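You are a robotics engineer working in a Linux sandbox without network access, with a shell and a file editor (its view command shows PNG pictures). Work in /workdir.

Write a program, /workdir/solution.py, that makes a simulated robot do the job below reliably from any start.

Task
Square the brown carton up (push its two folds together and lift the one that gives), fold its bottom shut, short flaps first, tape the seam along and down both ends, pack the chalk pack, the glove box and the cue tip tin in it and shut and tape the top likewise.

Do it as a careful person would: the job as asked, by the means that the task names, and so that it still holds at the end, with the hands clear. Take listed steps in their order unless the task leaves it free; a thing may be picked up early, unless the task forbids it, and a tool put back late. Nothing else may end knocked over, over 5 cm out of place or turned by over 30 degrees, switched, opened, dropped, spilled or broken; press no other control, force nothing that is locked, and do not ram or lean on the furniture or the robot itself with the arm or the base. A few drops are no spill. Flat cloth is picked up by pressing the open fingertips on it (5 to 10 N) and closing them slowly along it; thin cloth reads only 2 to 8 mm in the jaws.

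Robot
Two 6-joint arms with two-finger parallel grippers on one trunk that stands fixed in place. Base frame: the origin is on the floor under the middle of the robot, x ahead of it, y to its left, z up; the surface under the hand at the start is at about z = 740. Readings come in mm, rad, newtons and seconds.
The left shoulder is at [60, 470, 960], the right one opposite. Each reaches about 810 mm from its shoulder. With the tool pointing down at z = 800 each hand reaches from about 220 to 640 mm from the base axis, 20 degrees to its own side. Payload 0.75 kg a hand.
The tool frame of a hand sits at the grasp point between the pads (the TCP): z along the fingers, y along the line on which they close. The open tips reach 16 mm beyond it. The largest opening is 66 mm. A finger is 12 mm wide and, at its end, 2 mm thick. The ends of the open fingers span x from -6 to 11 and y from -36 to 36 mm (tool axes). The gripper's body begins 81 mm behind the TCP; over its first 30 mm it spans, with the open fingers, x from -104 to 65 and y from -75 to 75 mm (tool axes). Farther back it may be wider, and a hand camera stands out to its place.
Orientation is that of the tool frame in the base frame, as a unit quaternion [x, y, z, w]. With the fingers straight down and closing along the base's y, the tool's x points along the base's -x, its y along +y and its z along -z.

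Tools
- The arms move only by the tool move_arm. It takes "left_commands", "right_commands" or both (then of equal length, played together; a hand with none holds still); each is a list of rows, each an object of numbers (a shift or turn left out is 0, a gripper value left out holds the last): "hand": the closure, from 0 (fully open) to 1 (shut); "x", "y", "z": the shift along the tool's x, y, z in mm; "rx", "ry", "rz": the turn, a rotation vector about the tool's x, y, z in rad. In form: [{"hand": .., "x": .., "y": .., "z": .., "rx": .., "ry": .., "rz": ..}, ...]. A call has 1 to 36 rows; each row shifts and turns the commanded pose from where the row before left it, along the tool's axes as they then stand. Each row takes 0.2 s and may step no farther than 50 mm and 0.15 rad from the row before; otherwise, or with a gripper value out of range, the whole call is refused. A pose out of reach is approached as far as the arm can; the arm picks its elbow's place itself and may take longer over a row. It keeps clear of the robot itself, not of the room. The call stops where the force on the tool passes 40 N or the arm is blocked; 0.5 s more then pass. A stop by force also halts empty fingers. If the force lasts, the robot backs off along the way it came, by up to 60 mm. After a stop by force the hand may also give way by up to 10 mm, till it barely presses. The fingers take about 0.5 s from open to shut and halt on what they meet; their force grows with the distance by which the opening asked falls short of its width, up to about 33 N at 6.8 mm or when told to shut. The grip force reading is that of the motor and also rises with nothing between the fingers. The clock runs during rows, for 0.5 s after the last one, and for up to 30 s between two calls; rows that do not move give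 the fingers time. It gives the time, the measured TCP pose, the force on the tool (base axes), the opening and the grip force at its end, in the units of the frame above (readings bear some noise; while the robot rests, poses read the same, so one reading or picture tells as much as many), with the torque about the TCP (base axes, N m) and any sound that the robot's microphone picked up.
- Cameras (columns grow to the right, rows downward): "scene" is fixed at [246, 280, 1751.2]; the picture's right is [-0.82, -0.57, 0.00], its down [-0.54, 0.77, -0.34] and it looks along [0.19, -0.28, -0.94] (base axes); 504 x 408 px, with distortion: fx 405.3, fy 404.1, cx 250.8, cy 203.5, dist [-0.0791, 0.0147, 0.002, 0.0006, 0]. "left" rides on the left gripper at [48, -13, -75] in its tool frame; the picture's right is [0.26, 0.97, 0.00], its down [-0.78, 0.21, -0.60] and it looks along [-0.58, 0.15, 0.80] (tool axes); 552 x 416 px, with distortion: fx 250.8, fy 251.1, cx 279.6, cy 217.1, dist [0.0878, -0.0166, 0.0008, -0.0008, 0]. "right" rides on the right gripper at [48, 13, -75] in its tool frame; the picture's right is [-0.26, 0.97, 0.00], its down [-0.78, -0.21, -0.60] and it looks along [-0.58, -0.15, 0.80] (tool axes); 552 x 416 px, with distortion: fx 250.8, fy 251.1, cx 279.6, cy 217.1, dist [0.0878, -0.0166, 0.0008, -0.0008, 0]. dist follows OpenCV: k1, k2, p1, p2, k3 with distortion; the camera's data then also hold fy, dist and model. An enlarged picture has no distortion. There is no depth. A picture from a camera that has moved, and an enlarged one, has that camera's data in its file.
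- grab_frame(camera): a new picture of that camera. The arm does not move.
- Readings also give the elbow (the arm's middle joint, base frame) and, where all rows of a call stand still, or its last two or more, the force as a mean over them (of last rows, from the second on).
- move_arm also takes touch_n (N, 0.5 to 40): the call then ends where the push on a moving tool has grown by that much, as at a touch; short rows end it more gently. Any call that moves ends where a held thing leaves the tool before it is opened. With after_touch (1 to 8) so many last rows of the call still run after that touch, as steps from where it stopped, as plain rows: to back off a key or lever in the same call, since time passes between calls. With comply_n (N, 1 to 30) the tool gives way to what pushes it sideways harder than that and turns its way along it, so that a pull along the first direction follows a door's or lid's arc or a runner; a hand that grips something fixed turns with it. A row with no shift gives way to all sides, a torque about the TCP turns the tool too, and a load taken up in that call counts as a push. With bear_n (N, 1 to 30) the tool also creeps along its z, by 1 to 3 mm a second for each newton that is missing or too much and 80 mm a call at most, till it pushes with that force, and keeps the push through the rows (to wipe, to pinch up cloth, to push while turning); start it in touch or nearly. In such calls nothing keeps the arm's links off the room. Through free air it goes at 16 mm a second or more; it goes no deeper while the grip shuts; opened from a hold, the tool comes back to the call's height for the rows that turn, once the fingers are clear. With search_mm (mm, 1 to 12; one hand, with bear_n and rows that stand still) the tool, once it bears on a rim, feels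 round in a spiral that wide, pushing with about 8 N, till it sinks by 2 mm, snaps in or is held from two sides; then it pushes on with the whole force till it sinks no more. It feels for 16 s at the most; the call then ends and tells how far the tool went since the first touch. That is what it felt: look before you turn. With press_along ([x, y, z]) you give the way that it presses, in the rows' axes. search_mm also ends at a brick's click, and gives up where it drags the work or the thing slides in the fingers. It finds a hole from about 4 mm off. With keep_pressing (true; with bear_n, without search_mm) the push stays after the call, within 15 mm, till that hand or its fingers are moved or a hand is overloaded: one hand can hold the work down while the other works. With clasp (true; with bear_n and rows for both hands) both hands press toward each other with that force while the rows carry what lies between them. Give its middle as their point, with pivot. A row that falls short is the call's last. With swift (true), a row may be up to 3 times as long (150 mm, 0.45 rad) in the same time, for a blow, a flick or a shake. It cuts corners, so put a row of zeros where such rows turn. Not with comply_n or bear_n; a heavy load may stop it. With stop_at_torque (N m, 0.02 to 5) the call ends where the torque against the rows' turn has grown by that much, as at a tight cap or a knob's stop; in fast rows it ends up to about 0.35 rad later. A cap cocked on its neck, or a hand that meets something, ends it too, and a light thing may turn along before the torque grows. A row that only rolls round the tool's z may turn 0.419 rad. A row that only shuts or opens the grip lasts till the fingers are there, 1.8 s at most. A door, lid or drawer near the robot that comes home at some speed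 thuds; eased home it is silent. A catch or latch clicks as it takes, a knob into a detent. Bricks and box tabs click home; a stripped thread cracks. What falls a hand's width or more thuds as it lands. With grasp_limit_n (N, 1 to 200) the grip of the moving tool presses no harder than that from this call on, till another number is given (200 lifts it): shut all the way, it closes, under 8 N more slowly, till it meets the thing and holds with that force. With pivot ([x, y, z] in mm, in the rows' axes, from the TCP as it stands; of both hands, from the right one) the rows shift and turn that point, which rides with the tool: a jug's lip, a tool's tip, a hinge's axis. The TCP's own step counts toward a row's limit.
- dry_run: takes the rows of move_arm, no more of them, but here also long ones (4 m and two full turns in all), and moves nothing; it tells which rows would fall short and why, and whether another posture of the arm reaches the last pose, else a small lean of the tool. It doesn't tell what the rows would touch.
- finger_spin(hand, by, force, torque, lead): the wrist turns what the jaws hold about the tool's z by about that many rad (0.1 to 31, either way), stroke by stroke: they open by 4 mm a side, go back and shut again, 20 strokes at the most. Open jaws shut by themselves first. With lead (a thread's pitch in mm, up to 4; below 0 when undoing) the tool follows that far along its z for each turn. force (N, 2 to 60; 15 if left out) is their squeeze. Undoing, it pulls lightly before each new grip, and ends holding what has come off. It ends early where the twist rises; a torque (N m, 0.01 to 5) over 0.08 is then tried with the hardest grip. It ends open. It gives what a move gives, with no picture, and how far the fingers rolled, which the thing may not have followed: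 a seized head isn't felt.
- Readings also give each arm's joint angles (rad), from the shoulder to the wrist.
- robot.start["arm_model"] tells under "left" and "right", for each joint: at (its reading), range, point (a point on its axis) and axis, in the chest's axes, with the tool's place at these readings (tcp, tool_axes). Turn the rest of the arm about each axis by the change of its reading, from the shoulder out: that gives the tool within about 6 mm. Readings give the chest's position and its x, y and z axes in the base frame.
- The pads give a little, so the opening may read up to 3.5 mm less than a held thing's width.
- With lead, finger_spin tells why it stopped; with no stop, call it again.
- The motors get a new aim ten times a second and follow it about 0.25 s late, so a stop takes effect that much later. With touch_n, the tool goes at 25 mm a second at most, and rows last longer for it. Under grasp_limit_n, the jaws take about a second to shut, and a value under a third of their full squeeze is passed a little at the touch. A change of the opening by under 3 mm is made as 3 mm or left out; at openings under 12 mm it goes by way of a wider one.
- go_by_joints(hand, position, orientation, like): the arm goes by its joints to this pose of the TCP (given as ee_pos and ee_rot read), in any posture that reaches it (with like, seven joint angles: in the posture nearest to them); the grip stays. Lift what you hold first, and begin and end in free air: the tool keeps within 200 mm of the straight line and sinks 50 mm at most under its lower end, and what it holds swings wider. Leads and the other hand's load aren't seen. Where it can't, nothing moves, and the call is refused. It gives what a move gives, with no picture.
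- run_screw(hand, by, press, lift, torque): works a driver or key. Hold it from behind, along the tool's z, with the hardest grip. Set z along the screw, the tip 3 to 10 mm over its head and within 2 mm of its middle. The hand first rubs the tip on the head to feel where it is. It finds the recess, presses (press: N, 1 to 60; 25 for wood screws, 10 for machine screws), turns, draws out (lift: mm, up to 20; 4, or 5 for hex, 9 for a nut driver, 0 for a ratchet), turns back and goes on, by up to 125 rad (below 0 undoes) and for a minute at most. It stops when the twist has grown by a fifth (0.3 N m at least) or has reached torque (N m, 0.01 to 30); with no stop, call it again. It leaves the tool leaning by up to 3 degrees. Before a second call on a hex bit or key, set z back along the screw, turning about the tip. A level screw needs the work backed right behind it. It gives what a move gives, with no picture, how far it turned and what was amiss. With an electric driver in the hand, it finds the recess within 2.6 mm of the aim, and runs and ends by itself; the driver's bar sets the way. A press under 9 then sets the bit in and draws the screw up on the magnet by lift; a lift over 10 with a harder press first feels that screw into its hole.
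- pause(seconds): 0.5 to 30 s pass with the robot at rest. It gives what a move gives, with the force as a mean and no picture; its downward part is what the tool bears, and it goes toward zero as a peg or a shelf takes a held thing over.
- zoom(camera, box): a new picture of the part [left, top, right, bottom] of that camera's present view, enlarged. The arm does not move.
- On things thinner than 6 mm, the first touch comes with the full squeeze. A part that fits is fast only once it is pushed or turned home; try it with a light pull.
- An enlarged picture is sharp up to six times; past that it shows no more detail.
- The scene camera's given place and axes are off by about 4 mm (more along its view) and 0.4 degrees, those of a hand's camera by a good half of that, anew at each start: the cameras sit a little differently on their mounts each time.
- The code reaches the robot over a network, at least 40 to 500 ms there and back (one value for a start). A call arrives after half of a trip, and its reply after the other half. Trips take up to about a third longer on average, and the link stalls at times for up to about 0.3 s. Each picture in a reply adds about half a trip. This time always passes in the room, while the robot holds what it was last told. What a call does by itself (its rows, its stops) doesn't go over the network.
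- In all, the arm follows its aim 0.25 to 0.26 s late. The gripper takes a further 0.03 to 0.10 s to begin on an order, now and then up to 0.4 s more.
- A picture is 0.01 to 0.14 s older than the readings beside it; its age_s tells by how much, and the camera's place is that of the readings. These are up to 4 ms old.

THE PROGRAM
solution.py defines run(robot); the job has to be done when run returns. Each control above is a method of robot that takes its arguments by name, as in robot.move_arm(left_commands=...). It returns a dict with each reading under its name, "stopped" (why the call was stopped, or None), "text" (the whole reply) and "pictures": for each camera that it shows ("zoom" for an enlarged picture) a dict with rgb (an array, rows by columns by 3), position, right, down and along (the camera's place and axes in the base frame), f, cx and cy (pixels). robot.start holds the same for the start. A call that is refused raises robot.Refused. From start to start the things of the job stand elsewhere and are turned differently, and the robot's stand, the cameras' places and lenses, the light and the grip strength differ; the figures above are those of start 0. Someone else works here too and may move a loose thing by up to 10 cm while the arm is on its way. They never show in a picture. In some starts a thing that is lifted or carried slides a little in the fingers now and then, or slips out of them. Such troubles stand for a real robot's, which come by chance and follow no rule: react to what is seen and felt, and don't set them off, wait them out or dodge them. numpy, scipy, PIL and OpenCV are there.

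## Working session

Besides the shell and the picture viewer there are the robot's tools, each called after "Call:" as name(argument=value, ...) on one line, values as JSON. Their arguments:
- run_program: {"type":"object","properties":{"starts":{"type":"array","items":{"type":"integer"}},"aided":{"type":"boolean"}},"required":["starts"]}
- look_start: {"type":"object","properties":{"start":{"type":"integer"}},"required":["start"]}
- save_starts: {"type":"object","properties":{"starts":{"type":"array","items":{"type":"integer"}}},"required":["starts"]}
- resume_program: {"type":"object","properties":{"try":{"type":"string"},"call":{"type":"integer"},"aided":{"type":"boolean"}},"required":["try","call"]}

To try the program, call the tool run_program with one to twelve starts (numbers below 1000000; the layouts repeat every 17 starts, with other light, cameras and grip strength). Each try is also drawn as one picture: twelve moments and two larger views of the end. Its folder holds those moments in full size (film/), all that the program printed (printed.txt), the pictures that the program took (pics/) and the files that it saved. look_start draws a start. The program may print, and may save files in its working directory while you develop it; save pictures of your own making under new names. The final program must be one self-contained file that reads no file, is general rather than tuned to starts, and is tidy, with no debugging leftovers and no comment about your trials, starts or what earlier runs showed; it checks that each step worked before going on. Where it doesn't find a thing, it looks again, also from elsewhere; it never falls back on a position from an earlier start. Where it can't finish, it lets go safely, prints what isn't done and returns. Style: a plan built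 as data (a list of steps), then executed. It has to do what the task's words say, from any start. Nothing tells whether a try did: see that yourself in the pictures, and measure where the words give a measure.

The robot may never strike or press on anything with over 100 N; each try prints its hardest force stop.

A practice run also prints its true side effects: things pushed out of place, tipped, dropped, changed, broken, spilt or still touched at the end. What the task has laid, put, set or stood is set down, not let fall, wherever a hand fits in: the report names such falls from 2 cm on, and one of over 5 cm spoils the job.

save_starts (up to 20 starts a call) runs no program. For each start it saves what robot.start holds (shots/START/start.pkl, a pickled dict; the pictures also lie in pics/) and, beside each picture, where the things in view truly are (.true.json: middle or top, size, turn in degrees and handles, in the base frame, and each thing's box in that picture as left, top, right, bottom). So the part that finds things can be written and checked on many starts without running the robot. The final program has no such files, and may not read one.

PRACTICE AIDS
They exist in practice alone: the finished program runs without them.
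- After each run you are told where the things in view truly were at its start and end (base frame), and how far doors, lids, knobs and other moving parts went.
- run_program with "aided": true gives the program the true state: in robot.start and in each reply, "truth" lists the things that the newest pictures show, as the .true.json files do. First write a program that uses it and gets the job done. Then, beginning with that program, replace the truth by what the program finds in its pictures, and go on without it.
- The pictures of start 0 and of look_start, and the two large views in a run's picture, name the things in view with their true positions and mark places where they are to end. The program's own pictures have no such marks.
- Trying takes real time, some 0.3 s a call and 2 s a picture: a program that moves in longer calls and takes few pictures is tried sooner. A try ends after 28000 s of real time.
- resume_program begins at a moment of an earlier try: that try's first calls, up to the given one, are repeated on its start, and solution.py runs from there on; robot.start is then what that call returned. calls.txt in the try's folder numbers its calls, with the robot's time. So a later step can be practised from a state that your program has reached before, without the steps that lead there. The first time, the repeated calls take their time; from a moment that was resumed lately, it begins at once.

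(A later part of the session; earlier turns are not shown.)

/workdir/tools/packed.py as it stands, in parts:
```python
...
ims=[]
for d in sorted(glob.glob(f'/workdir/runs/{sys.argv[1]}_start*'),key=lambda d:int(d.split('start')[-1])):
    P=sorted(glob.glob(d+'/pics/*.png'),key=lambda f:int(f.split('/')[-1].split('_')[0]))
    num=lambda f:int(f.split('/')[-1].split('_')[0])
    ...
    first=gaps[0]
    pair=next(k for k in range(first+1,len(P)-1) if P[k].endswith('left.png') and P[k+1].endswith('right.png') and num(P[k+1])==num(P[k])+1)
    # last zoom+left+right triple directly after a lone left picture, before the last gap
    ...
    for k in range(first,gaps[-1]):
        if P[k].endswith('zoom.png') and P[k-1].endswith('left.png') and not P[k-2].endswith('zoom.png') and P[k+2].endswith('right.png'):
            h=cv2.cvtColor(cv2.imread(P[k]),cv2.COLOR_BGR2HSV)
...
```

View /tmp/m.png

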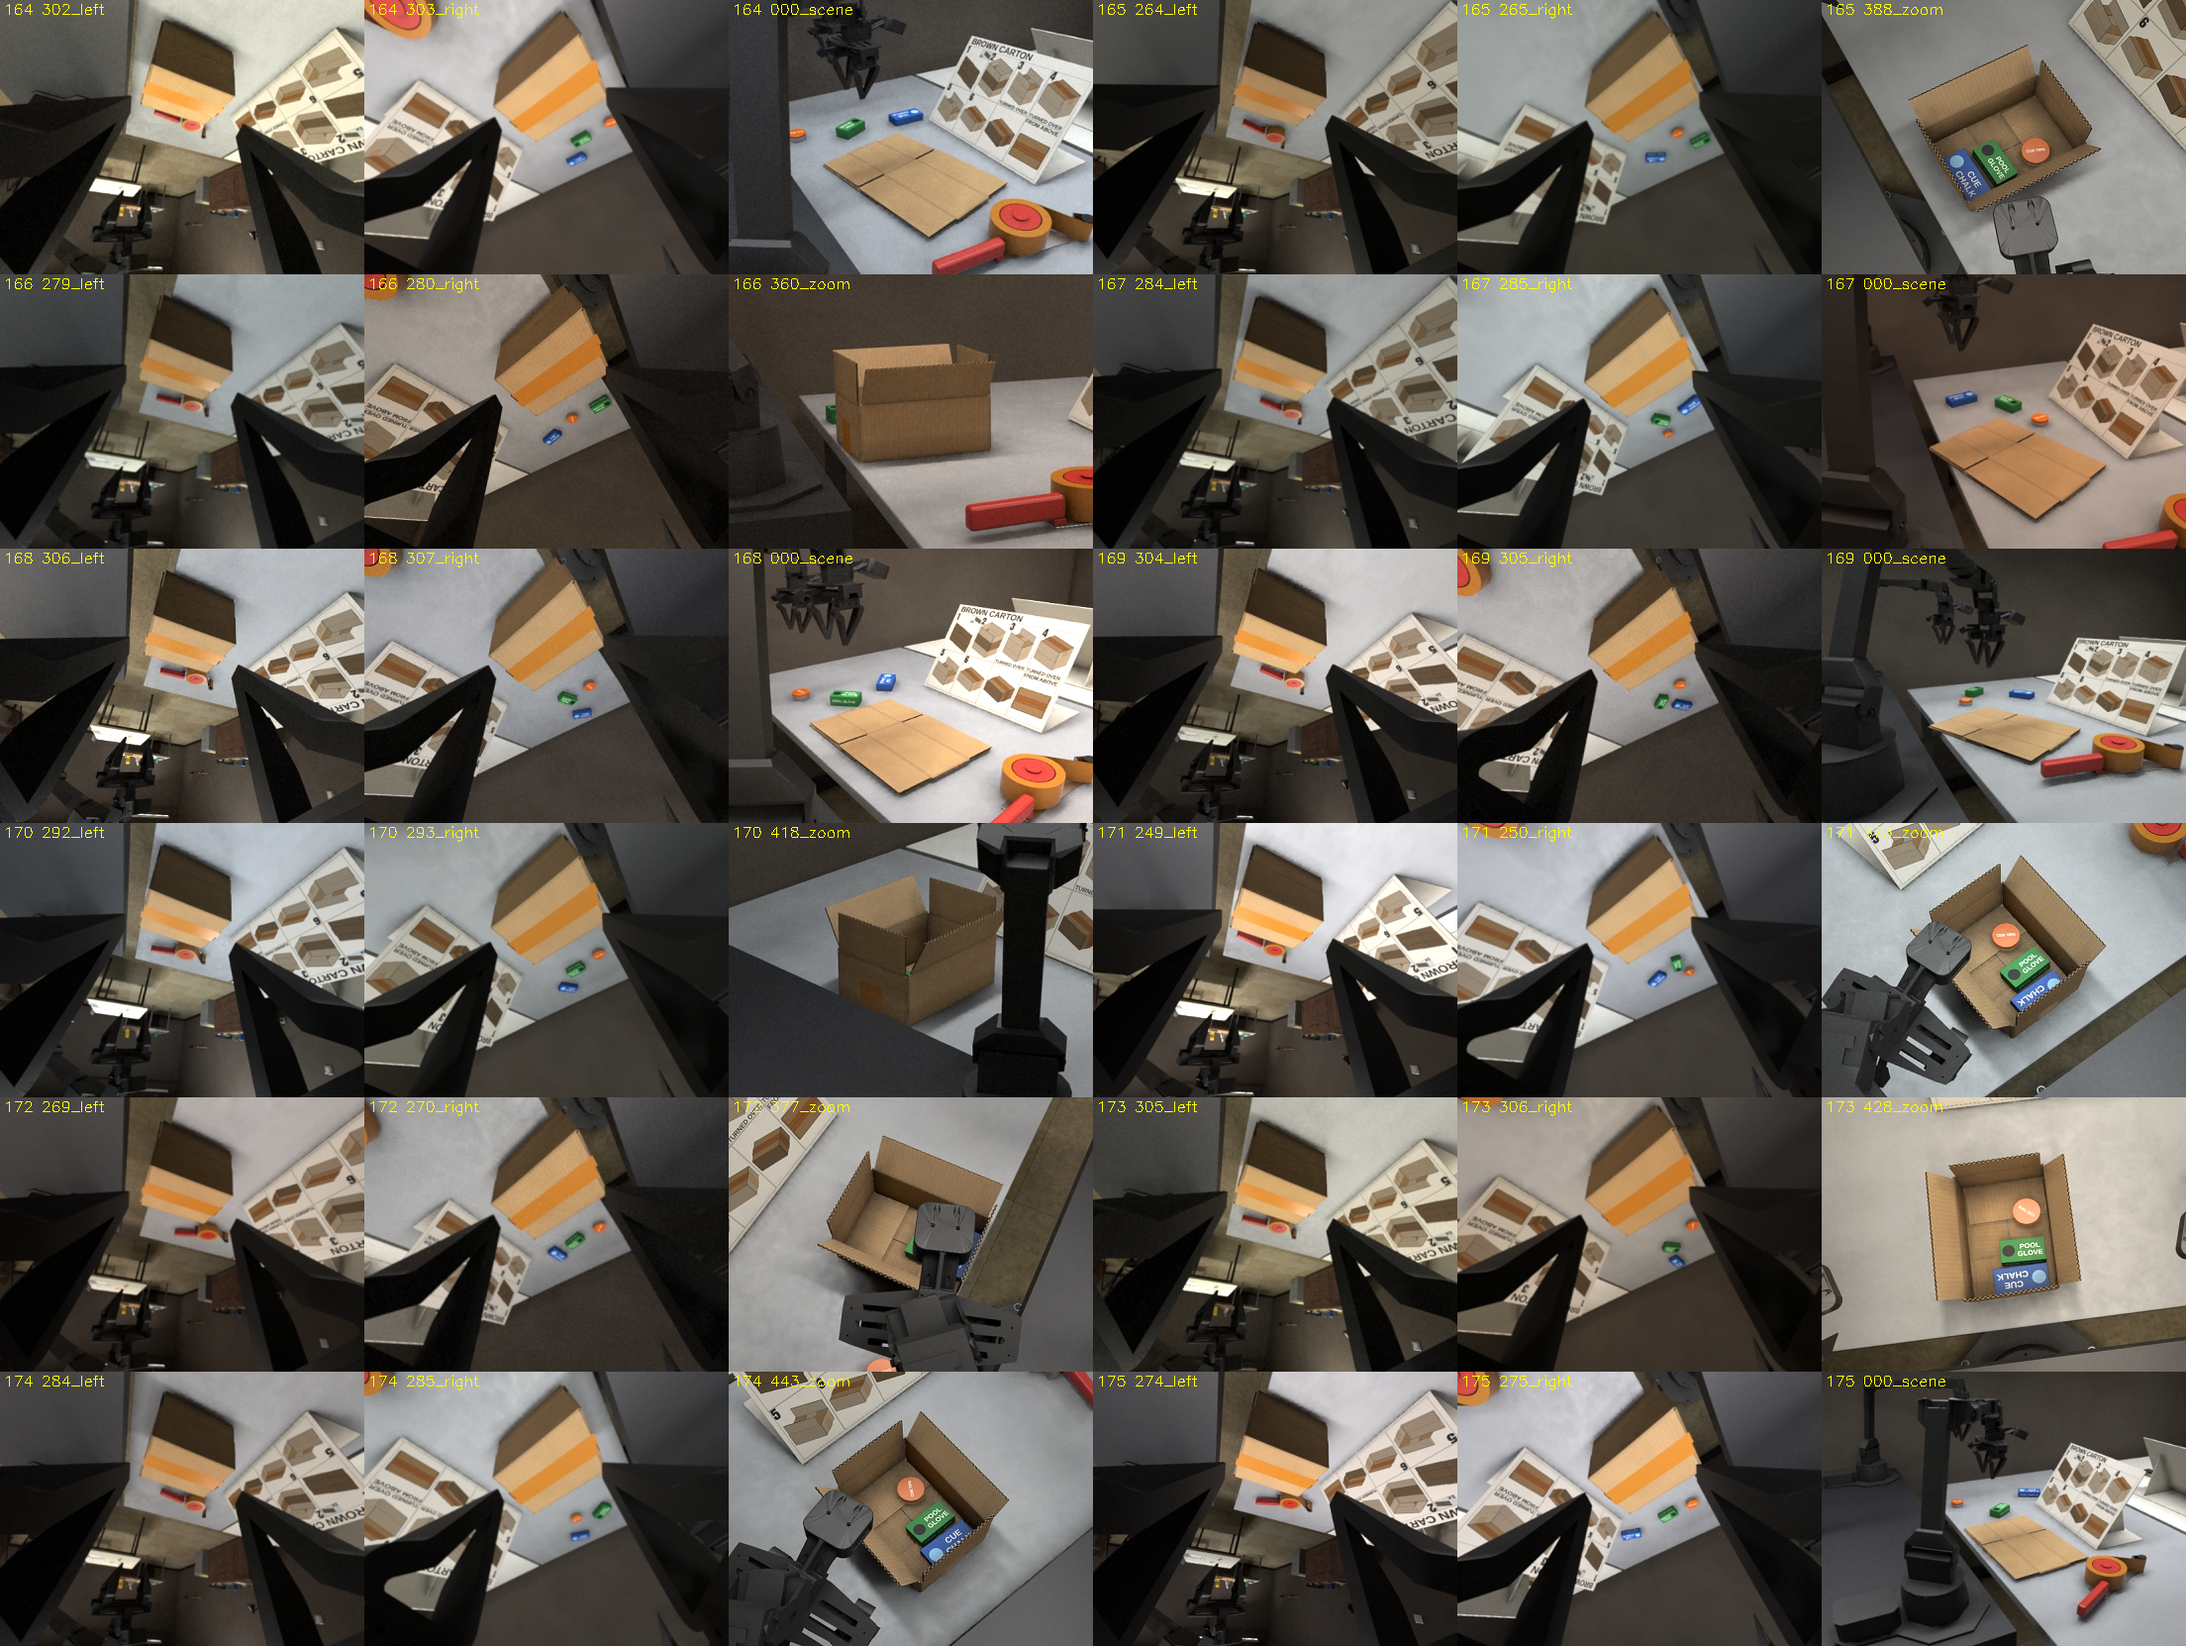

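```bash
cd /workdir && cat > tools/inside.py <<'EOF'
# inside.py RUN -> /tmp/m.png : per start, the left camera's look into the carton after the last item was packed
import sys,glob,cv2,numpy as np
ims=[]
for d in sorted(glob.glob(f'/workdir/runs/{sys.argv[1]}_start*'),key=lambda d:int(d.split('start')[-1])):
    P=sorted(glob.glob(d+'/pics/*.png'),key=lambda f:int(f.split('/')[-1].split('_')[0]))
    ks=[k for k in range(2,len(P)-2) if P[k].endswith('zoom.png') and P[k-1].endswith('left.png') and not P[k-2].endswith('zoom.png') and P[k+2].endswith('right.png') and P[k+1].endswith('left.png')]
    f=P[ks[-1]+1]
    im=cv2.imread(f)[:300,60:460]; im=np.clip(im*1.4,0,255).astype(np.uint8)
    cv2.putText(im,d.split('start')[-1]+' '+f.split('/')[-1][:-4],(3,14),0,0.5,(0,255,255),1); ims.append(im)
while len(ims)%4: ims.append(np.zeros_like(ims[0]))
cv2.imwrite('/tmp/m.png',np.vstack([np.hstack(ims[i:i+4]) for i in range(0,len(ims),4)]))
EOF
python3 tools/inside.py 128
```

```text
(no output)
```

View /tmp/m.png

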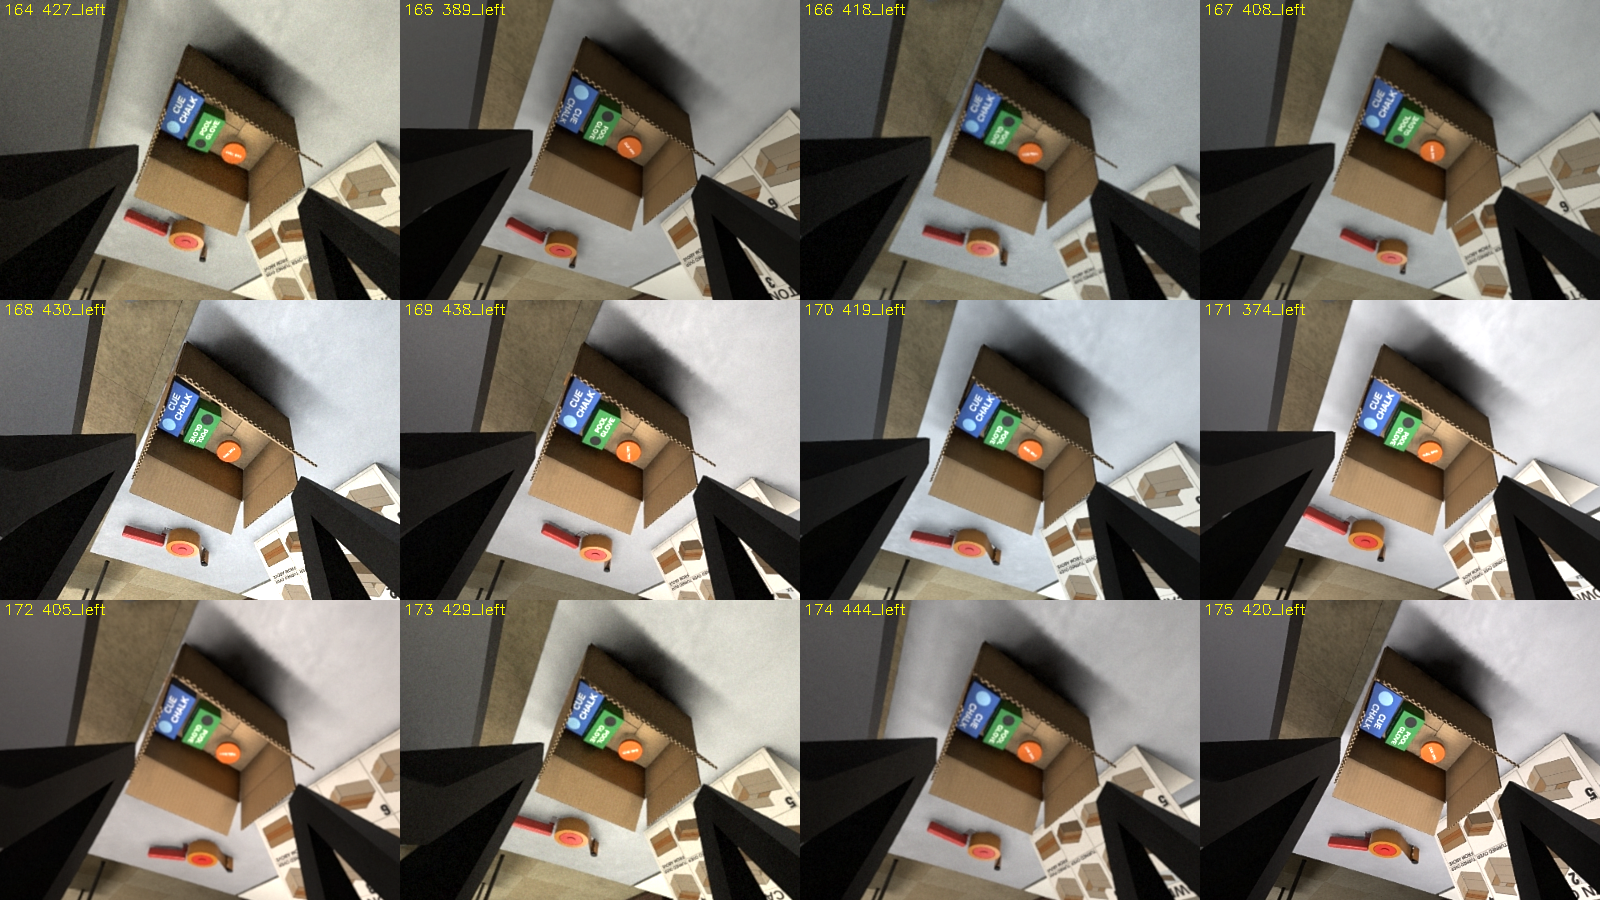

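```bash
cd /workdir && cat src/p7_tape.py
```

```text
# ---------------------------------------------------------------- the tape gun

ROLLER = np.array([142.0, -51, GUN_MIDDLE])
HANDLE_WIDTH = 24
GUN_ROOM = 16
PLAIN_MERIT = 4e5
FREE_TABLE = np.array([470.0, -490, TABLE])
PADS = np.array([0, 0, 12.0])
HOISTING = ((60, 160, 8), (-2, 55, 3), (0, 0, 3), (10, 120, 3), (30, 230, 4), (10, 290, 4))
LAYING_DOWN = ((90, 280, 18), (140, 226, 24), (104, 200, 22), (64, 167, 18), (29, 118, 14), (7, 61, 9), (0, 15, 4), (0, -1, 3),
               (-2, 45, 3), (-7, 130, 3))
TIPPING = ((-55, 190), (-55, 66), (0, 99), (32, 108), (-10, 190))
RIGHTING = Aim(np.array([480.0, -450, 1010]), frame(leaning(Y, 30), -Y), at=PADS)


@dataclass
class Mount:
    """How the gun sits in the right hand's tool frame."""
    axes: np.ndarray
    origin: np.ndarray

    @property
    def droop(self):
        return np.degrees(np.arctan2(self.axes[2, 0], self.axes[0, 0]))

    @property
    def roller(self):
        return self.origin + self.axes @ ROLLER

    def moved(self, droop=0.0, twist=0.0, slide=ZERO):
        """The gun turned between the pads, twisted against them about its roller's axis, and slid."""
        R = turn(-Y * droop) @ turn(self.axes[:, 2] * twist)
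        return Mount(R @ self.axes, PADS + R @ (self.origin + self.axes @ slide - PADS))


def mount_gun(job, mount):
    arm = job.arms["right"]
    job.held["right"], job.mount = GUN, mount
    arm.weight, arm.weight_at = 4.0, mount.origin + mount.axes @ [10, -5, GUN_MIDDLE]
    arm.carried = np.array([[154, -51, 4], [154, -51, 53], [36, 63, 4], [36, 63, 53], [90, 9, 4], [90, 9, 53]]) \
        @ mount.axes.T + mount.origin


def holding_gun(job, roller, ahead, lean, twist=0, push=ZERO):
    """The aim that has the roller there, rolling against `ahead` with the handle leaning that way.

    A push cants the roller onto its right end, where it lays no tape, so the aim cants it the other way.
    """
    down, right, mount = leaning(ahead, lean), cross(ahead, Z), job.mount.moved(twist=twist)
    cant = job.cant / max(norm(push), 6)
    axes = turn(cant * cross(push, right)) @ np.column_stack([down, cross(right, down), right])
    return Aim(roller + right * (2 * cant * norm(push) - 3), axes @ mount.axes.T, push, 1, mount.roller)


def handle_path(job, pose, stops):
    """Aims over the lying gun's handle, as (forth, up, lean).

    The wrist's stop lies about in line with the gun, so they may be a little askew, best to the side on which it tapes.
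    """
    arm, handle = job.arms["right"], turn(Z * pose[2]) @ HANDLE + [pose[0], pose[1], TABLE]

    def path(askew):
        ahead = heading(pose[2] + askew)
        return [Aim(handle + ahead * forth + Z * up, frame(leaning(ahead, lean), ahead), grip=1, at=PADS)
                for forth, up, lean in stops]

    def merit(askew):
        aims = path(askew)
        return min(arm.ease(aims), 3) - abs(askew) / 10 + 2 * (arm.joints_for(aims[0])[5] < 0)

    return path(max(range(-16, 17, 2), key=merit))


def wind_wrist(job, goal):
    """Makes a long turn of the wrist, if the goal needs one, with the gun hanging low over the free table."""
    rolls = job.arms["right"].q[5], job.arms["right"].joints_for(goal)[5]
    if abs(rolls[1] - rolls[0]) > 2.6:
        q = inverse("right", FREE_TABLE + [65, 0, 275], frame(-Z, Y))
        for roll_angle in rolls:
            job.travel(right=Aim(*forward("right", np.append(q[:5], roll_angle))))


def lies_at(pose, place):
    return norm(pose[:2] - place[:2]) < 35 and abs(wrap(pose[2] - place[2])) < 22


def tip_gun_over(job, pose):
    """Pushes the gun that stands on a narrow side over, towards the free part of the table."""
    foot, side = np.array([pose[0], pose[1], TABLE]), heading(pose[2] + 90)
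    side = side * np.sign(side @ (FREE_TABLE - foot))
    outwards = unit((foot - shoulder("right")) * [1, 1, 0])
    paths = [[Aim(foot + side * forth + Z * up, frame(leaning(way, lean), side * sense), grip=1, at=Z * 16)
              for forth, up in TIPPING] for way in (outwards, -side) for lean in (0, 10, 20, 30) for sense in (1, -1)]
    hover, *push = max(paths, key=lambda path: path_room(job, "right", path, [job.carton.shape()]))
    job.travel(right=hover)
    job.move((15, 6, 6, 20), right=push)


def sight_gun(job):
    """Looks from place after place till the gun shows plainly, or else takes the best of the faint sightings."""
    found = []
    for views in job.surveys("right"):
        seen = find_thing(views, [GUN] if job.gun_home is None else [GUN, UPTURNED_GUN, *ON_EDGE], job.things)
        found += [seen] if seen else []
        if seen and seen.merit > PLAIN_MERIT:
            break
    if not found:
        raise Setback("the tape gun is not to be seen on the table")
    return max(found, key=lambda sighting: sighting.merit)


def locate_gun(job):
    """Finds the tape gun lying and tells which way up. Where someone else has put it is its home from then on."""
    for _ in range(4):
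        _, name, pose = sight_gun(job)
        if name in ON_EDGE:
            job.gun_rest = None
            tip_gun_over(job, pose)
            continue
        if job.gun_home is None or job.gun_rest is not None and name == GUN and not lies_at(pose, job.gun_rest):
            job.gun_home = job.gun_rest = pose
        job.things[name] = pose
        return name
    raise Setback("the tape gun does not tip over onto a side")


def fetch_gun(job):
    """Finds the gun and, if its handle cannot be taken there, draws it by its roll onto the free part of the table."""
    for _ in range(4):
        name = locate_gun(job)
        pose, carton = job.things[name], job.carton.shape()
        path = handle_path(job, pose, HOISTING)
        room = min(carton.distance(path[2].tcp + HAND_POINTS @ path[2].R.T) - 5, norm((path[2].p - shoulder("right"))[:2]) - 245)
        if room > 0 and job.arms["right"].ease(path) > 0:
            return name
        start = on_table(KINDS[name].shape, pose).centres[0] + Z * 26
        path = drawing_path(job, "right", start, np.append(FREE_TABLE[:2] - [20, 0], start[2]), 12, [carton])
        if path is None:
            break
        job.gun_rest = None
        draw(job, "right", name, path)
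    raise Setback("the tape gun lies out of reach")


def reach_for_gun(job):
    """Brings the open fingers round the gun's handle, looking twice on the way; tells which way up it lies."""
    for attempt in range(4):
        name = fetch_gun(job)
        pose = job.things[name]
        job.travel(right=handle_path(job, pose, HOISTING)[0].but(grip=closure_for(55)))
        hover = job.arms["right"].aim
        if sighted(job, name, "right", hover.p):
            job.move(25, 2, right=handle_path(job, pose, HOISTING)[1].but(grip=None))
            if attempt > 1 or not has_moved(job.views_past_carton(hover.p, 200, "right"), name, pose):
                job.things[name] = pose
                job.move(8, 2, right=handle_path(job, pose, HOISTING)[2].but(-Z * UPTURNED_SAG * (name != GUN), grip=None))
                return name
            job.move(25, right=hover)
    raise Setback("the tape gun does not stay put")


def grasp_gun(job):
    """Takes the lying gun lightly by its handle; tells which way up it lies."""
    name, arm = reach_for_gun(job), job.arms["right"]
    miss = arm.aim.R.T @ arm.error() * [1, 0, 1]
    job.gun_rest = None
    job.grip("right", 1, 7, grasp_limit_n=22)
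    if not holds(job, "right", HANDLE_WIDTH):
        release(job, "right", 55)
        raise Setback("the tape gun's handle is not between the fingers")
    axes = arm.aim.R.T @ frame(Z, arm.aim.R[:, 0])
    mount_gun(job, Mount(axes, PADS - axes @ HANDLE - miss).moved(72))
    return name


def hoist_gun(job, name):
    """Lifts the gun till it has swung into line with the fingers, an upturned one by the far side, and grips it hard."""
    job.move(20, right=handle_path(job, job.things[name], HOISTING)[3:])
    if name == UPTURNED_GUN:
        wind_wrist(job, RIGHTING)
        job.travel(right=RIGHTING)
    job.grip("right", 1, 3, grasp_limit_n=200)


def seen_mount(job):
    """Looks along the held gun and tells how it sits in the grip; None if that is far from what was thought."""
    shape, views = Boxes.of(TAPE_ROLL + gun_handle(30)), [job.view("right")]
    p, R = job.arms["right"].pose()

    def build(x):
        mount = job.mount.moved(x[0], x[1], np.array(x[2:]))
        return shape.placed(R @ mount.axes, p + R @ mount.origin)

    fit = max((refine(views, build, WARM, [droop, 0, 0, 0, 0], (10, 2, 3, 1, 2), (14, 8, 4, 3), 4)
               for droop in range(-15, 16, 5)), key=lambda fit: fit.edges)
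    return job.mount.moved(fit.x[0], 0, fit.x[2:]) if fit.edges > 35 and fit.share > 0.75 else None


def measure_gun(job):
    """Learns, with the bare table behind the gun, how it has settled in the grip."""
    aim = holding_gun(job, FREE_TABLE + [-50, 10, 75], X, 5)
    wind_wrist(job, aim)
    job.travel(right=aim)
    mount = seen_mount(job)
    if mount is None or not 50 < mount.droop < 90:
        raise Setback("the tape gun hangs askew in the hand")
    mount_gun(job, mount)


def gun_has_slid(job):
    mount = seen_mount(job)
    return mount is None or norm(mount.roller - job.mount.roller) > 12


def lay_gun_down(job, place, lifted=True):
    """Lays the gun down at a place, or slides it there; lifted, it turns level in the grip once its roller meets the table."""
    hover, *arc, aim, near, clear = handle_path(job, place, LAYING_DOWN)
    if lifted:
        wind_wrist(job, hover)
        job.travel(right=hover)
    job.move(15, right=arc if lifted else arc[-1])
    job.arms["right"].weight = 0.0
    job.move(6, 2, right=aim)
    release(job, "right", 55)
    job.move((10, 25), right=[near.but(grip=None), clear.but(grip=None)])


def gun_room(job, pose):
    """How far the gun, lying there, keeps from where the right hand works on the carton."""
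    gun, c = on_table(KINDS[GUN].shape, pose), job.carton
    aim = lifter(c, c.skew).but(-c.axes[1] * 10)
    at_fold = gun.distance(aim.tcp + HAND_POINTS @ aim.R.T) if c.stance == LYING else np.inf
    return min(at_fold, -330 - gun.corners()[..., 1].max())


def gun_home(job):
    return job.gun_home


def gun_aside(job):
    """The gun's home or, if that is far off or in the way, a place nearer or to the right of it."""
    pivot = shoulder("right") * [1, 1, 0]
    span = job.gun_home - pivot
    span[:2] *= min(1, 525 / norm(span[:2]))
    places = [pivot + turn(-Z * angle) @ span - Z * angle for angle in (0, *range(8, 30, 3))]
    return places[0] if gun_room(job, places[0]) > GUN_ROOM else max(places, key=lambda place: min(gun_room(job, place), 45))


def put_gun(job, choose):
    """Sees to it that the gun lies at the chosen place, the right way up."""
    arm = job.arms["right"]
    for _ in range(4):
        if "right" in job.held and holds(job, "right", HANDLE_WIDTH):
            lay_gun_down(job, choose(job))
        elif "right" in job.held:
            release(job, "right", 55)
        if locate_gun(job) == GUN and lies_at(job.things[GUN], choose(job)):
            job.gun_rest = job.things[GUN]
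            return
        name, place = grasp_gun(job), choose(job)
        there = handle_path(job, place, LAYING_DOWN)[-4]
        near = norm(there.p - arm.aim.p) < 200 and angle_between(there.R, arm.aim.R) < 35
        if name == GUN and near and arm.ease([arm.aim, there]) > 0:
            lay_gun_down(job, place, lifted=False)
        else:
            hoist_gun(job, name)
    raise Setback("the tape gun does not come to its place")


def recover_gun(job):
    """Lays the gun down if it is in the hand, and fetches it if it has strayed."""
    if job.gun_home is not None and job.gun_rest is None:
        put_gun(job, gun_aside)


# ---------------------------------------------------------------- taping

# The roller's way: along the seam, over the shut flaps, the handle's lean, its twist in the grip, the push along and down.
# A firm push twists the handle by six degrees, till its tail lies against a finger.
# Low on the far end the handle must stay steep, or the gun's side plate meets the edge and lifts the roller off.
BESIDE_THE_CARTON = ((80, 0, 10, 0, 0, 0),)
DOWN_THE_FAR_END = ((146, 15, 30, 0, 0, 0), (142, -15, 22, 0, 0, 0), (134, -46, 12, 0, 0, 0))
STICKING_ON = ((126, -46, 13, 6, -7, 0),)
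UP_THE_FAR_END = ((126, -30, 15, 6, -7, 0), (126, -16, 20, 6, -6, 0), (126, -3, 28, 6, -6, 0))
OVER_THE_FAR_EDGE = ((125, 12, 32, 6, -5, 0), (122, 29, 35, 6, -1, 0), (102, 12, 38, 6, -1, 11), (65, 12, 38, 6, -1, 11))
OFF_THE_FAR_END = ((146, 35, 30, 0, 0, 0),)
ALONG_THE_SEAM = ((-70, 12, 44, 6, -1, 11),)
ROUND_THE_NEAR_EDGE = ((-105, 12, 46, 6, -1, 11), (-112, 12, 47, 0, 0, 3), (-124, 10, 50, -1, 0, 1), (-133, 2, 53, -1, 0, 0),
                       (-135, -9, 56, -1, 0, 0), (-133, -14, 56, 0, 0, 0))
DOWN_THE_NEAR_END = ((-126, -31, 55, -6, 6, 0), (-126, -44, 55, -6, 6, 0))
CUTTING = ((-126, -44, 42, -6, 6, 0), (-126, -44, 33, -6, 6, 0))
CLEAR_OF_THE_END = ((-145, -42, 34, -1, 0, 0), (-150, -20, 36, -1, 0, 0), (-155, 30, 40, -1, 0, 0))
PULLING_OFF = ((-195, 50, 55, 0, 0, 0),)
PAST_THE_CORNER = ((-155, 30, 20, 0, 0, 0),)

# The roller's cant under a push, per degree between the gun and the fingers, and what is added to it for each further strip.
CANT = {INVERTED: 0.08, UPRIGHT: 0.14}
CANT_CHANGES = (0, 2, -2)

# The cameras' places along, across and over the taped carton, and the points that they look at, along it and over it.
INSPECTIONS = ({"left": (-215, 160, 150, -80, -30), "right": (240, -150, 110, 160, 0)},
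               {"left": (-235, 120, 190, -60, -30), "right": (240, -190, 50, 100, 0)},
               {"left": (-215, 160, 150, -60, -30), "right": (215, -150, 110, 160, 0)})


def roller_aims(job, c, way, across=0):
    """The aims along a way, with the handle leaning farther where the arm would not reach."""
    arm, ahead, aims = job.arms["right"], c.axes[0], []
    for along, height, lean, twist, forth, down in way:
        roller = c.point(along, across, c.crease + BOARD / 2 + height)
        options = [holding_gun(job, roller, ahead, lean + more, twist, ahead * forth - Z * down) for more in range(9)]
        aims.append(max(options, key=lambda aim: min(arm.margin(arm.joints_for(aim)), 6)))
    return aims


def straddle(c, height, down=0.0, against=0.0):
    """The open left fingers, one on each long flap; they take up the roller's push, which would tip the carton."""
    way = heading(c.pose[2] - 27)
    return Aim(c.point(-32, 0, c.crease + BOARD / 2 + height), frame(leaning(way, 45), way),
               -0.9 * against * c.axes[0] - Z * down, 0, np.array([-5, 0, 16.0]))


def steadier(c, height, down=0.0, against=0.0):
    """The shut left fingers, on the seam behind the gun."""
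    way = heading(c.pose[2] - 85)
    return Aim(c.point(50, 0, c.crease + BOARD / 2 + height), frame(leaning(way, 45), -way),
               -0.5 * against * c.axes[0] - Z * down, 1, np.array([5, 0, 16.0]))


def roll(job, c, way, holder=None, step=6):
    """Runs the roller along a way while the left hand holds the carton against it."""
    aims = roller_aims(job, c, way)
    left = {"left": [holder(c, 0, 19, aim.push @ c.axes[0]) for aim in aims]} if holder else {}
    job.move(step, right=aims, **left)


def break_off(job, c, way, reason):
    """Takes the gun back along a way and aside, while the left hand still holds the carton, and gives the stroke up."""
    roll(job, c, way, straddle, 10)
    job.move(20, right=roller_aims(job, c, OFF_THE_FAR_END, -120) + roller_aims(job, c, BESIDE_THE_CARTON, -240))
    raise Setback(reason)


def lay_tape(job):
    """Shuts the long flaps with the left hand and runs the gun up the far end, along the seam and down the near end."""
    job.carton = facing(job.carton, X)
    measure_gun(job)
    c = job.approach_carton(lambda c: {"left": straddle(c, 85), "right": roller_aims(job, c, BESIDE_THE_CARTON, -240)[0]})
    if not holds(job, "right", HANDLE_WIDTH):
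        raise Setback("the tape gun has slipped out of the hand")
    ahead, left = c.axes
    job.move((15, 7), left=[straddle(c, 50), straddle(c, 20, 9), straddle(c, 0, 18)])
    if job.arms["left"].error()[2] > 8:
        raise Setback("the long flaps do not shut")
    job.move(30, right=roller_aims(job, c, DOWN_THE_FAR_END, -120)[0])
    roll(job, c, DOWN_THE_FAR_END, straddle, (25, 15, 10))
    if gun_has_slid(job):
        break_off(job, c, DOWN_THE_FAR_END[::-1], "the tape gun has slid in the fingers")
    job.cant = CANT[c.stance] * (90 - job.mount.droop) + CANT_CHANGES[job.strips.count(c.stance) % len(CANT_CHANGES)]
    job.strips.append(c.stance)
    job.sounds = ""
    roll(job, c, STICKING_ON + UP_THE_FAR_END + OVER_THE_FAR_EDGE, straddle)
    if job.arms["right"].opening > HANDLE_WIDTH + 0.5:
        break_off(job, c, OFF_THE_FAR_END, "the roller has caught on the far edge and pried the fingers apart")
    if "rip" not in job.sounds:
        raise Setback("the tape has not taken hold of the far end")
    job.move((8, 10, 20, 30), left=[straddle(c, 0), straddle(c, 18), straddle(c, 50).but(left * 90),
                                    steadier(c, 90).but(left * 110 - ahead * 30)])
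    roll(job, c, ALONG_THE_SEAM, step=8)
    job.move((30, 20, 6), left=[steadier(c, 70).but(left * 70), steadier(c, 15), steadier(c, 0), steadier(c, 0, 19)])
    torn = "snap" in job.sounds
    roll(job, c, ROUND_THE_NEAR_EDGE + DOWN_THE_NEAR_END, steadier)
    roll(job, c, CUTTING, steadier)
    roll(job, c, CLEAR_OF_THE_END, steadier, (6, 12, 20))
    if "snap" not in job.sounds:
        roll(job, c, PULLING_OFF, steadier, 15)
    job.move(30, right=roller_aims(job, c, PAST_THE_CORNER, -140) + roller_aims(job, c, BESIDE_THE_CARTON, -240))
    job.move((8, 25), left=[steadier(c, 0), steadier(c, 90).but(left * 60)])
    if torn:
        raise Setback("the tape has torn on the seam")
    job.carton = replace(c, flaps=(90, 90, 90, 90), taped=True)


def show_tape(views, spots, normal, left):
    """For each spot on a face's middle line, whether some view shows it more orange than the card on both sides."""
    shown = np.zeros(len(spots), bool)
    for view in views:
        if unit(view.C - spots.mean(0)) @ normal > 0.25:
            rgb = view.sample(view.project(spots[:, None] + np.array([-60, -50, 50, 60, -5, 5])[:, None] * left))
            orange = np.log(rgb[..., 0] / rgb[..., 1]).reshape(-1, 3, 2)
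            card = orange[:, :2].mean(2)
            shown |= (card.min(1) > 0.1) & (orange[:, 2].min(1) > card.max(1) + 0.05)
    return shown


def tape_spots(c, tab=34):
    """Where the tape should show on the seam and on both ends, and the way that each of these faces."""
    parts = {"seam": (np.array([c.point(along, 0, c.crease + BOARD / 2) for along in range(-95, 96, 10)]), Z)}
    for name, s in (("near end", -1), ("far end", 1)):
        spots = [c.point(s * (LENGTH / 2 + BOARD), 0, c.crease - depth) for depth in range(10, tab + 1, 4)]
        parts[name] = np.array(spots), s * c.axes[0]
    return parts


def shows_taped_seam(job, c):
    return show_tape(job.views(c.point(0, 0, c.crease), 200, SIDE), *tape_spots(c)["seam"], c.axes[1]).mean() > 0.85


def untaped_parts(job, tab):
    """Looks at the seam and that far down both ends; names those where the tape does not lie."""
    job.carton = c = facing(job.locate_carton(), X)
    views = []
    for look in INSPECTIONS:
        job.travel(**{hand: gaze(hand, c.point(along, across, c.crease + rise), c.point(target, 0, c.crease + height))
                      for hand, (along, across, rise, target, height) in look.items()})
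        views += job.views(job.carton_middle(), 200, SIDE)
        missing = [name for name, part in tape_spots(c, tab).items() if show_tape(views, *part, c.axes[1]).mean() < 0.85]
        if not missing:
            break
    return missing


def tape_seam(job):
    carry(job, TAPING_POSE[job.carton.stance], 18)
    if "right" not in job.held:
        hoist_gun(job, grasp_gun(job))
    lay_tape(job)


def inspect_tape(job):
    """Lays another strip over the first if that does not cover the seam and both ends."""
    if untaped_parts(job, 46):
        tape_seam(job)
        put_gun(job, gun_aside)
        missing = untaped_parts(job, 34)
        if missing:
            raise Setback("no tape on the " + " and the ".join(missing))
```

```bash
cd /workdir && ls src && cat src/p9_plan.py; grep -n "#" solution.py | cut -c1-170; grep -n -E "open\(|truth|print\(|pickle|imwrite|np\.save" solution.py
```

```text
p1_base.py
p2_see.py
p3_job.py
p4_steps.py
p5_items.py
p6_carton.py
p7_tape.py
p8_pack.py
p9_plan.py


# ---------------------------------------------------------------- the plan

Step = namedtuple("Step", "title action arguments")


def steps(*lines):
    return [Step(title, action, arguments) for title, action, *arguments in lines]


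PLAN = steps(
    ("learn how the arms and cameras are misread", calibrate),
    ("clear the work area", clear_work_area),
    ("square the carton up", square),
    ("stand it bottom up", tumble, onto_its_top, Carton(INVERTED, FOLDING_POSE)),
    ("fold the bottom's short flaps", fold_short_flaps, 155),
    ("fold the bottom's long flaps", fold_long_flaps),
    ("tape the bottom", tape_seam),
    ("lay the tape gun down", put_gun, gun_aside),
    ("check the bottom's tape", inspect_tape),
    ("stand it on its bottom", tumble, onto_its_bottom, Carton(UPRIGHT, PACKING_POSE)),
    ("spread the top's long flaps", spread_long_flaps),
    ("pack the chalk pack", pack, CHALK, -30, -30, 0),
    ("pack the glove box", pack, GLOVE, 30, -29, 0),
    ("pack the cue tip tin", pack, TIN, 42, 42, 11),
    ("fold the top's short flaps", fold_short_flaps, 148),
    ("fold the top's long flaps", fold_long_flaps),
    ("tape the top", tape_seam),
    ("lay the tape gun down", put_gun, gun_aside),
    ("check the top's tape", inspect_tape),
)
CLOSING = steps(
    ("have the tape gun back in its place", put_gun, gun_home),
    ("take the hands clear", Job.look_out),
)
ATTEMPTS = 4


def succeeds(job, title, action, *arguments):
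    try:
        action(job, *arguments)
        return True
    except (Setback, job.robot.Refused, ValueError) as trouble:
        print(f"Setback while trying to {title}: {trouble}")
        return False


def let_go(job):
    """Backs the hands out and lays down whatever they still hold."""
    for title, action in (("back out", Job.withdraw), ("set a thing down", set_down), ("lay the tape gun down", recover_gun)):
        any(succeeds(job, title, action) for _ in range(2))


def carry_out(job, step):
    for _ in range(ATTEMPTS):
        if succeeds(job, step.title, step.action, *step.arguments):
            return True
        let_go(job)
    return False


def run(robot):
    job = Job(robot)
    undone = list(dropwhile(lambda step: carry_out(job, step), PLAN))
    undone += [step for step in CLOSING if not carry_out(job, step)]
    print("Not done: " + "; ".join(step.title for step in undone) if undone else "The carton is packed and taped.")
25:# ---------------------------------------------------------------- geometry
76:# ---------------------------------------------------------------- kinematics
239:# ---------------------------------------------------------------- shapes
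387:# Each colour is one or more ranges: middle hue, half their width and least saturation.
398:# The gun's pitch, the height of its roll and that of its handle when it stands on a narrow side.
411:# The tape roll's colour is too like the card's to search by, so the gun is sought by what shows of its red hub and handle.
426:# ---------------------------------------------------------------- seeing
772:# ---------------------------------------------------------------- moving and looking
782:# A camera's place, its height over the table and the spot that it looks at; together they cover the hand's side of the table.
1044:# ---------------------------------------------------------------- calibration
1111:# ---------------------------------------------------------------- loose things
1355:# ---------------------------------------------------------------- squaring and turning the carton
1360:# The carton's skew, the fingers' lean and opening, their push sideways and down.
1583:# ---------------------------------------------------------------- flaps
1681:# ---------------------------------------------------------------- the tape gun
1956:# ---------------------------------------------------------------- taping
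1958:# The roller's way: along the seam, over the shut flaps, the handle's lean, its twist in the grip, the push along and down.
1959:# A firm push twists the handle by six degrees, till its tail lies against a finger.
1960:# Low on the far end the handle must stay steep, or the gun's side plate meets the edge and lifts the roller off.
1976:# The roller's cant under a push, per degree between the gun and the fingers, and what is added to it for each further strip.
1980:# The cameras' places along, across and over the taped carton, and the points that they look at, along it and over it.
2120:# ---------------------------------------------------------------- packing
2188:# ---------------------------------------------------------------- the plan
1412:def pop_open(job, height):
1448:    if not any(pop_open(job, height) for height in (8, 10, 6.5, 9)):
2230:        print(f"Setback while trying to {title}: {trouble}")
2252:    print("Not done: " + "; ".join(step.title for step in undone) if undone else "The carton is packed and taped.")
```

Call:
run_program(starts=[176,177,178,179,180,181,182,183,184,185,186,187])

```text
start 176: the program ran to its end; ended at 858 s after 470 calls; force stops 0; side effects: none; picture: runs/129_start176/film.png
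truly, at the start (base frame, mm): brown carton middle [455.0, -55.0, 742.0], turned -90.0 degrees; chalk pack middle [668.0, 146.0, 753.0], turned 9.0 degrees; brown carton inside top [410.0, -55.0, 818.0], turned -90.0 degrees; glove box middle [440.0, 253.0, 756.0], turned 138.0 degrees; cue tip tin middle [547.0, 111.0, 752.0], turned -84.0 degrees; brown carton back bottom flap middle [366.0, -205.0, 751.0], turned to 0.0 degrees (shut 90.0, open 0.0); brown carton front bottom flap middle [366.0, -55.0, 742.0], turned to 0.0 degrees (shut 90.0, open 0.0); brown carton left bottom flap middle [370.0, -20.0, 748.0], turned to 0.0 degrees (shut 90.0, open 0.0); brown carton back wall middle [455.0, -205.0, 751.0], turned to 178.0 degrees (shut 90.0, open 0.0); brown carton left wall middle [455.0, -20.0, 748.0], turned to 2.0 degrees (shut 90.0, open 0.0); brown carton back top flap middle [544.0, -205.0, 751.0], turned to 0.0 degrees (shut 90.0, open 0.0); brown carton front top flap middle [544.0, -55.0, 742.0], turned to 0.0 degrees (shut 90.0, open 0.0); brown carton left top flap middle [540.0, -20.0, 748.0], turned to 0.0 degrees (shut 90.0, open 0.0)
truly, at the end (base frame, mm): brown carton middle [372.0, -42.0, 792.0], turned 6.0 degrees; brown carton back top flap middle [388.0, -156.0, 843.0], turned to 90.2 degrees (shut 90.0, open 0.0); brown carton left top flap middle [309.0, -125.0, 839.0], turned to 90.0 degrees (shut 90.0, open 0.0); brown carton front top flap middle [376.0, -80.0, 843.0], turned to 90.3 degrees (shut 90.0, open 0.0); brown carton back wall middle [392.0, -194.0, 792.0], turned to 91.5 degrees (shut 90.0, open 0.0); brown carton right top flap middle [455.0, -111.0, 839.0], turned to 90.1 degrees (shut 90.0, open 0.0); brown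 carton left wall middle [271.0, -130.0, 792.0], turned to 88.5 degrees (shut 90.0, open 0.0); brown carton right wall middle [493.0, -106.0, 792.0], turned to 88.5 degrees (shut 90.0, open 0.0)
truly, parts that move: brown carton back bottom flap turns from 90 (shut) to 0 (open) degrees: 0 at the start, 0 to 90.3 on the way, 90 at the end; brown carton front bottom flap turns from 90 (shut) to 0 (open) degrees: 0 at the start, -1.8 to 90.3 on the way, 90 at the end; brown carton left bottom flap turns from 90 (shut) to 0 (open) degrees: 0 at the start, 0 to 149.4 on the way, 89.7 at the end; brown carton back wall turns from 90 (shut) to 0 (open) degrees: 178 at the start, 45.1 to 178 on the way, 91.5 at the end; brown carton left wall turns from 90 (shut) to 0 (open) degrees: 2 at the start, 2 to 134.9 on the way, 88.5 at the end; brown carton back top flap turns from 90 (shut) to 0 (open) degrees: 0 at the start, -51 to 90.3 on the way, 90.2 at the end; brown carton front top flap turns from 90 (shut) to 0 (open) degrees: 0 at the start, -52.3 to 90.3 on the way, 90.3 at the end; brown carton left top flap turns from 90 (shut) to 0 (open) degrees: 0 at the start, 0 to 150.3 on the way, 90 at the end
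The carton is packed and taped.

start 177: the program ran to its end; ended at 837 s after 483 calls; force stops 0; side effects: none; picture: runs/129_start177/film.png
truly, at the start (base frame, mm): brown carton middle [344.0, -6.0, 742.0], turned -88.0 degrees; chalk pack middle [432.0, 296.0, 753.0], turned -161.0 degrees; brown carton inside top [300.0, -8.0, 818.0], turned -88.0 degrees; glove box middle [658.0, 180.0, 756.0], turned 106.0 degrees; cue tip tin middle [549.0, -10.0, 752.0], turned -177.0 degrees; brown carton back wall middle [350.0, -156.0, 751.0], turned to 178.0 degrees (shut 90.0, open 0.0); brown carton back bottom flap middle [261.0, -159.0, 751.0], turned to 0.0 degrees (shut 90.0, open 0.0); brown carton back top flap middle [439.0, -152.0, 751.0], turned to 0.0 degrees (shut 90.0, open 0.0); brown carton left wall middle [343.0, 29.0, 748.0], turned to 2.0 degrees (shut 90.0, open 0.0); brown carton right wall middle [351.0, -191.0, 744.0], turned to 2.0 degrees (shut 90.0, open 0.0); brown carton front bottom flap middle [256.0, -9.0, 742.0], turned to 0.0 degrees (shut 90.0, open 0.0); brown carton front top flap middle [433.0, -3.0, 742.0], turned to 0.0 degrees (shut 90.0, open 0.0); brown carton left bottom flap middle [258.0, 26.0, 748.0], turned to 0.0 degrees (shut 90.0, open 0.0); brown carton left top flap middle [428.0, 32.0, 748.0], turned to 0.0 degrees (shut 90.0, open 0.0); brown carton right bottom flap middle [266.0, -194.0, 744.0], turned to -0.0 degrees (shut 90.0, open 0.0); brown carton right top flap middle [436.0, -188.0, 744.0], turned to -0.0 degrees (shut 90.0, open 0.0)
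truly, at the end (base frame, mm): brown carton middle [388.0, -189.0, 792.0], turned -174.0 degrees; brown carton front top flap middle [384.0, -151.0, 843.0], turned to 90.3 degrees (shut 90.0, open 0.0); brown carton right top flap middle [303.0, -120.0, 839.0], turned to 90.0 degrees (shut 90.0, open 0.0); brown carton back top flap middle [368.0, -75.0, 843.0], turned to 90.3 degrees (shut 90.0, open 0.0); brown carton left top flap middle [449.0, -106.0, 839.0], turned to 90.2 degrees (shut 90.0, open 0.0); brown carton right wall middle [265.0, -126.0, 792.0], turned to 87.4 degrees (shut 90.0, open 0.0); brown carton back wall middle [364.0, -37.0, 792.0], turned to 92.6 degrees (shut 90.0, open 0.0); brown carton left wall middle [487.0, -100.0, 792.0], turned to 87.4 degrees (shut 90.0, open 0.0)
truly, parts that move: brown carton back wall turns from 90 (shut) to 0 (open) degrees: 178 at the start, 45 to 178 on the way, 92.6 at the end; brown carton back bottom flap turns from 90 (shut) to 0 (open) degrees: 0 at the start, 0 to 90.3 on the way, 90 at the end; brown carton back top flap turns from 90 (shut) to 0 (open) degrees: 0 at the start, -50.6 to 90.3 on the way, 90.3 at the end; brown carton left wall turns from 90 (shut) to 0 (open) degrees: 2 at the start, 2 to 135 on the way, 87.4 at the end; brown carton right wall turns from 90 (shut) to 0 (open) degrees: 2 at the start, 2 to 135 on the way, 87.4 at the end; brown carton front bottom flap turns from 90 (shut) to 0 (open) degrees: 0 at the start, -1.1 to 90.3 on the way, 90 at the end; brown carton front top flap turns from 90 (shut) to 0 (open) degrees: 0 at the start, -46.9 to 90.3 on the way, 90.3 at the end; brown carton left bottom flap turns from 90 (shut) to 0 (open) degrees: 0 at the start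, 0 to 149.8 on the way, 89.7 at the end
The carton is packed and taped.

start 178: the program ran to its end; ended at 980 s after 488 calls; force stops 0; side effects: none; picture: runs/129_start178/film.png
truly, at the start (base frame, mm): brown carton middle [455.0, -55.0, 742.0], turned -90.0 degrees; chalk pack middle [616.0, 193.0, 753.0], turned -109.0 degrees; brown carton inside top [410.0, -55.0, 818.0], turned -90.0 degrees; glove box middle [497.0, 154.0, 756.0], turned -129.0 degrees; cue tip tin middle [409.0, 254.0, 752.0], turned 49.0 degrees; brown carton back bottom flap middle [366.0, -205.0, 751.0], turned to 0.0 degrees (shut 90.0, open 0.0); brown carton front bottom flap middle [366.0, -55.0, 742.0], turned to 0.0 degrees (shut 90.0, open 0.0); brown carton right bottom flap middle [370.0, -240.0, 744.0], turned to -0.0 degrees (shut 90.0, open 0.0); brown carton left bottom flap middle [370.0, -20.0, 748.0], turned to 0.0 degrees (shut 90.0, open 0.0); brown carton back wall middle [455.0, -205.0, 751.0], turned to 178.0 degrees (shut 90.0, open 0.0); brown carton right wall middle [455.0, -240.0, 744.0], turned to 2.0 degrees (shut 90.0, open 0.0); brown carton left wall middle [455.0, -20.0, 748.0], turned to 2.0 degrees (shut 90.0, open 0.0); brown carton back top flap middle [544.0, -205.0, 751.0], turned to 0.0 degrees (shut 90.0, open 0.0); brown carton left top flap middle [540.0, -20.0, 748.0], turned to 0.0 degrees (shut 90.0, open 0.0); brown carton front top flap middle [544.0, -55.0, 742.0], turned to 0.0 degrees (shut 90.0, open 0.0); brown carton right top flap middle [540.0, -240.0, 744.0], turned to -0.0 degrees (shut 90.0, open 0.0)
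truly, at the end (base frame, mm): brown carton middle [360.0, -38.0, 792.0], turned 5.0 degrees; brown carton back top flap middle [377.0, -152.0, 843.0], turned to 90.3 degrees (shut 90.0, open 0.0); brown carton left top flap middle [296.0, -119.0, 839.0], turned to 90.1 degrees (shut 90.0, open 0.0); brown carton front top flap middle [363.0, -76.0, 843.0], turned to 90.3 degrees (shut 90.0, open 0.0); brown carton back wall middle [380.0, -190.0, 792.0], turned to 92.6 degrees (shut 90.0, open 0.0); brown carton right top flap middle [443.0, -109.0, 839.0], turned to 90.0 degrees (shut 90.0, open 0.0); brown carton left wall middle [258.0, -124.0, 792.0], turned to 87.4 degrees (shut 90.0, open 0.0); brown carton back bottom flap middle [377.0, -152.0, 742.0], turned to 90.0 degrees (shut 90.0, open 0.0); brown carton right wall middle [481.0, -104.0, 792.0], turned to 87.4 degrees (shut 90.0, open 0.0)
truly, parts that move: brown carton back bottom flap turns from 90 (shut) to 0 (open) degrees: 0 at the start, 0 to 90.3 on the way, 90 at the end; brown carton front bottom flap turns from 90 (shut) to 0 (open) degrees: 0 at the start, -1.7 to 90.3 on the way, 90 at the end; brown carton right bottom flap turns from 90 (shut) to 0 (open) degrees: -0 at the start, -0 to 150 on the way, 89.7 at the end; brown carton left bottom flap turns from 90 (shut) to 0 (open) degrees: 0 at the start, 0 to 149.5 on the way, 89.7 at the end; brown carton back wall turns from 90 (shut) to 0 (open) degrees: 178 at the start, 45 to 178 on the way, 92.6 at the end; brown carton right wall turns from 90 (shut) to 0 (open) degrees: 2 at the start, 2 to 135 on the way, 87.4 at the end; brown carton left wall turns from 90 (shut) to 0 (open) degrees: 2 at the start, 2 to 135 on the way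, 87.4 at the end; brown carton back top flap turns from 90 (shut) to 0 (open) degrees: 0 at the start, -46 to 90.3 on the way, 90.3 at the end
The carton is packed and taped.

start 179: the program ran to its end; ended at 927 s after 517 calls; force stops 0; side effects: none; picture: runs/129_start179/film.png
truly, at the start (base frame, mm): brown carton middle [419.0, -29.0, 742.0], turned -76.0 degrees; chalk pack middle [553.0, 288.0, 753.0], turned -11.0 degrees; brown carton inside top [376.0, -40.0, 818.0], turned -76.0 degrees; glove box middle [358.0, 341.0, 756.0], turned 113.0 degrees; cue tip tin middle [397.0, 142.0, 752.0], turned -5.0 degrees; brown carton left bottom flap middle [328.0, -16.0, 748.0], turned to 0.0 degrees (shut 90.0, open 0.0); brown carton front bottom flap middle [333.0, -51.0, 742.0], turned to 0.0 degrees (shut 90.0, open 0.0); brown carton left wall middle [410.0, 5.0, 748.0], turned to 2.0 degrees (shut 90.0, open 0.0); brown carton back bottom flap middle [370.0, -196.0, 751.0], turned to 0.0 degrees (shut 90.0, open 0.0); brown carton back wall middle [456.0, -174.0, 751.0], turned to 178.0 degrees (shut 90.0, open 0.0); brown carton left top flap middle [493.0, 26.0, 748.0], turned to 0.0 degrees (shut 90.0, open 0.0); brown carton front top flap middle [505.0, -7.0, 742.0], turned to 0.0 degrees (shut 90.0, open 0.0); brown carton back top flap middle [542.0, -152.0, 751.0], turned to 0.0 degrees (shut 90.0, open 0.0)
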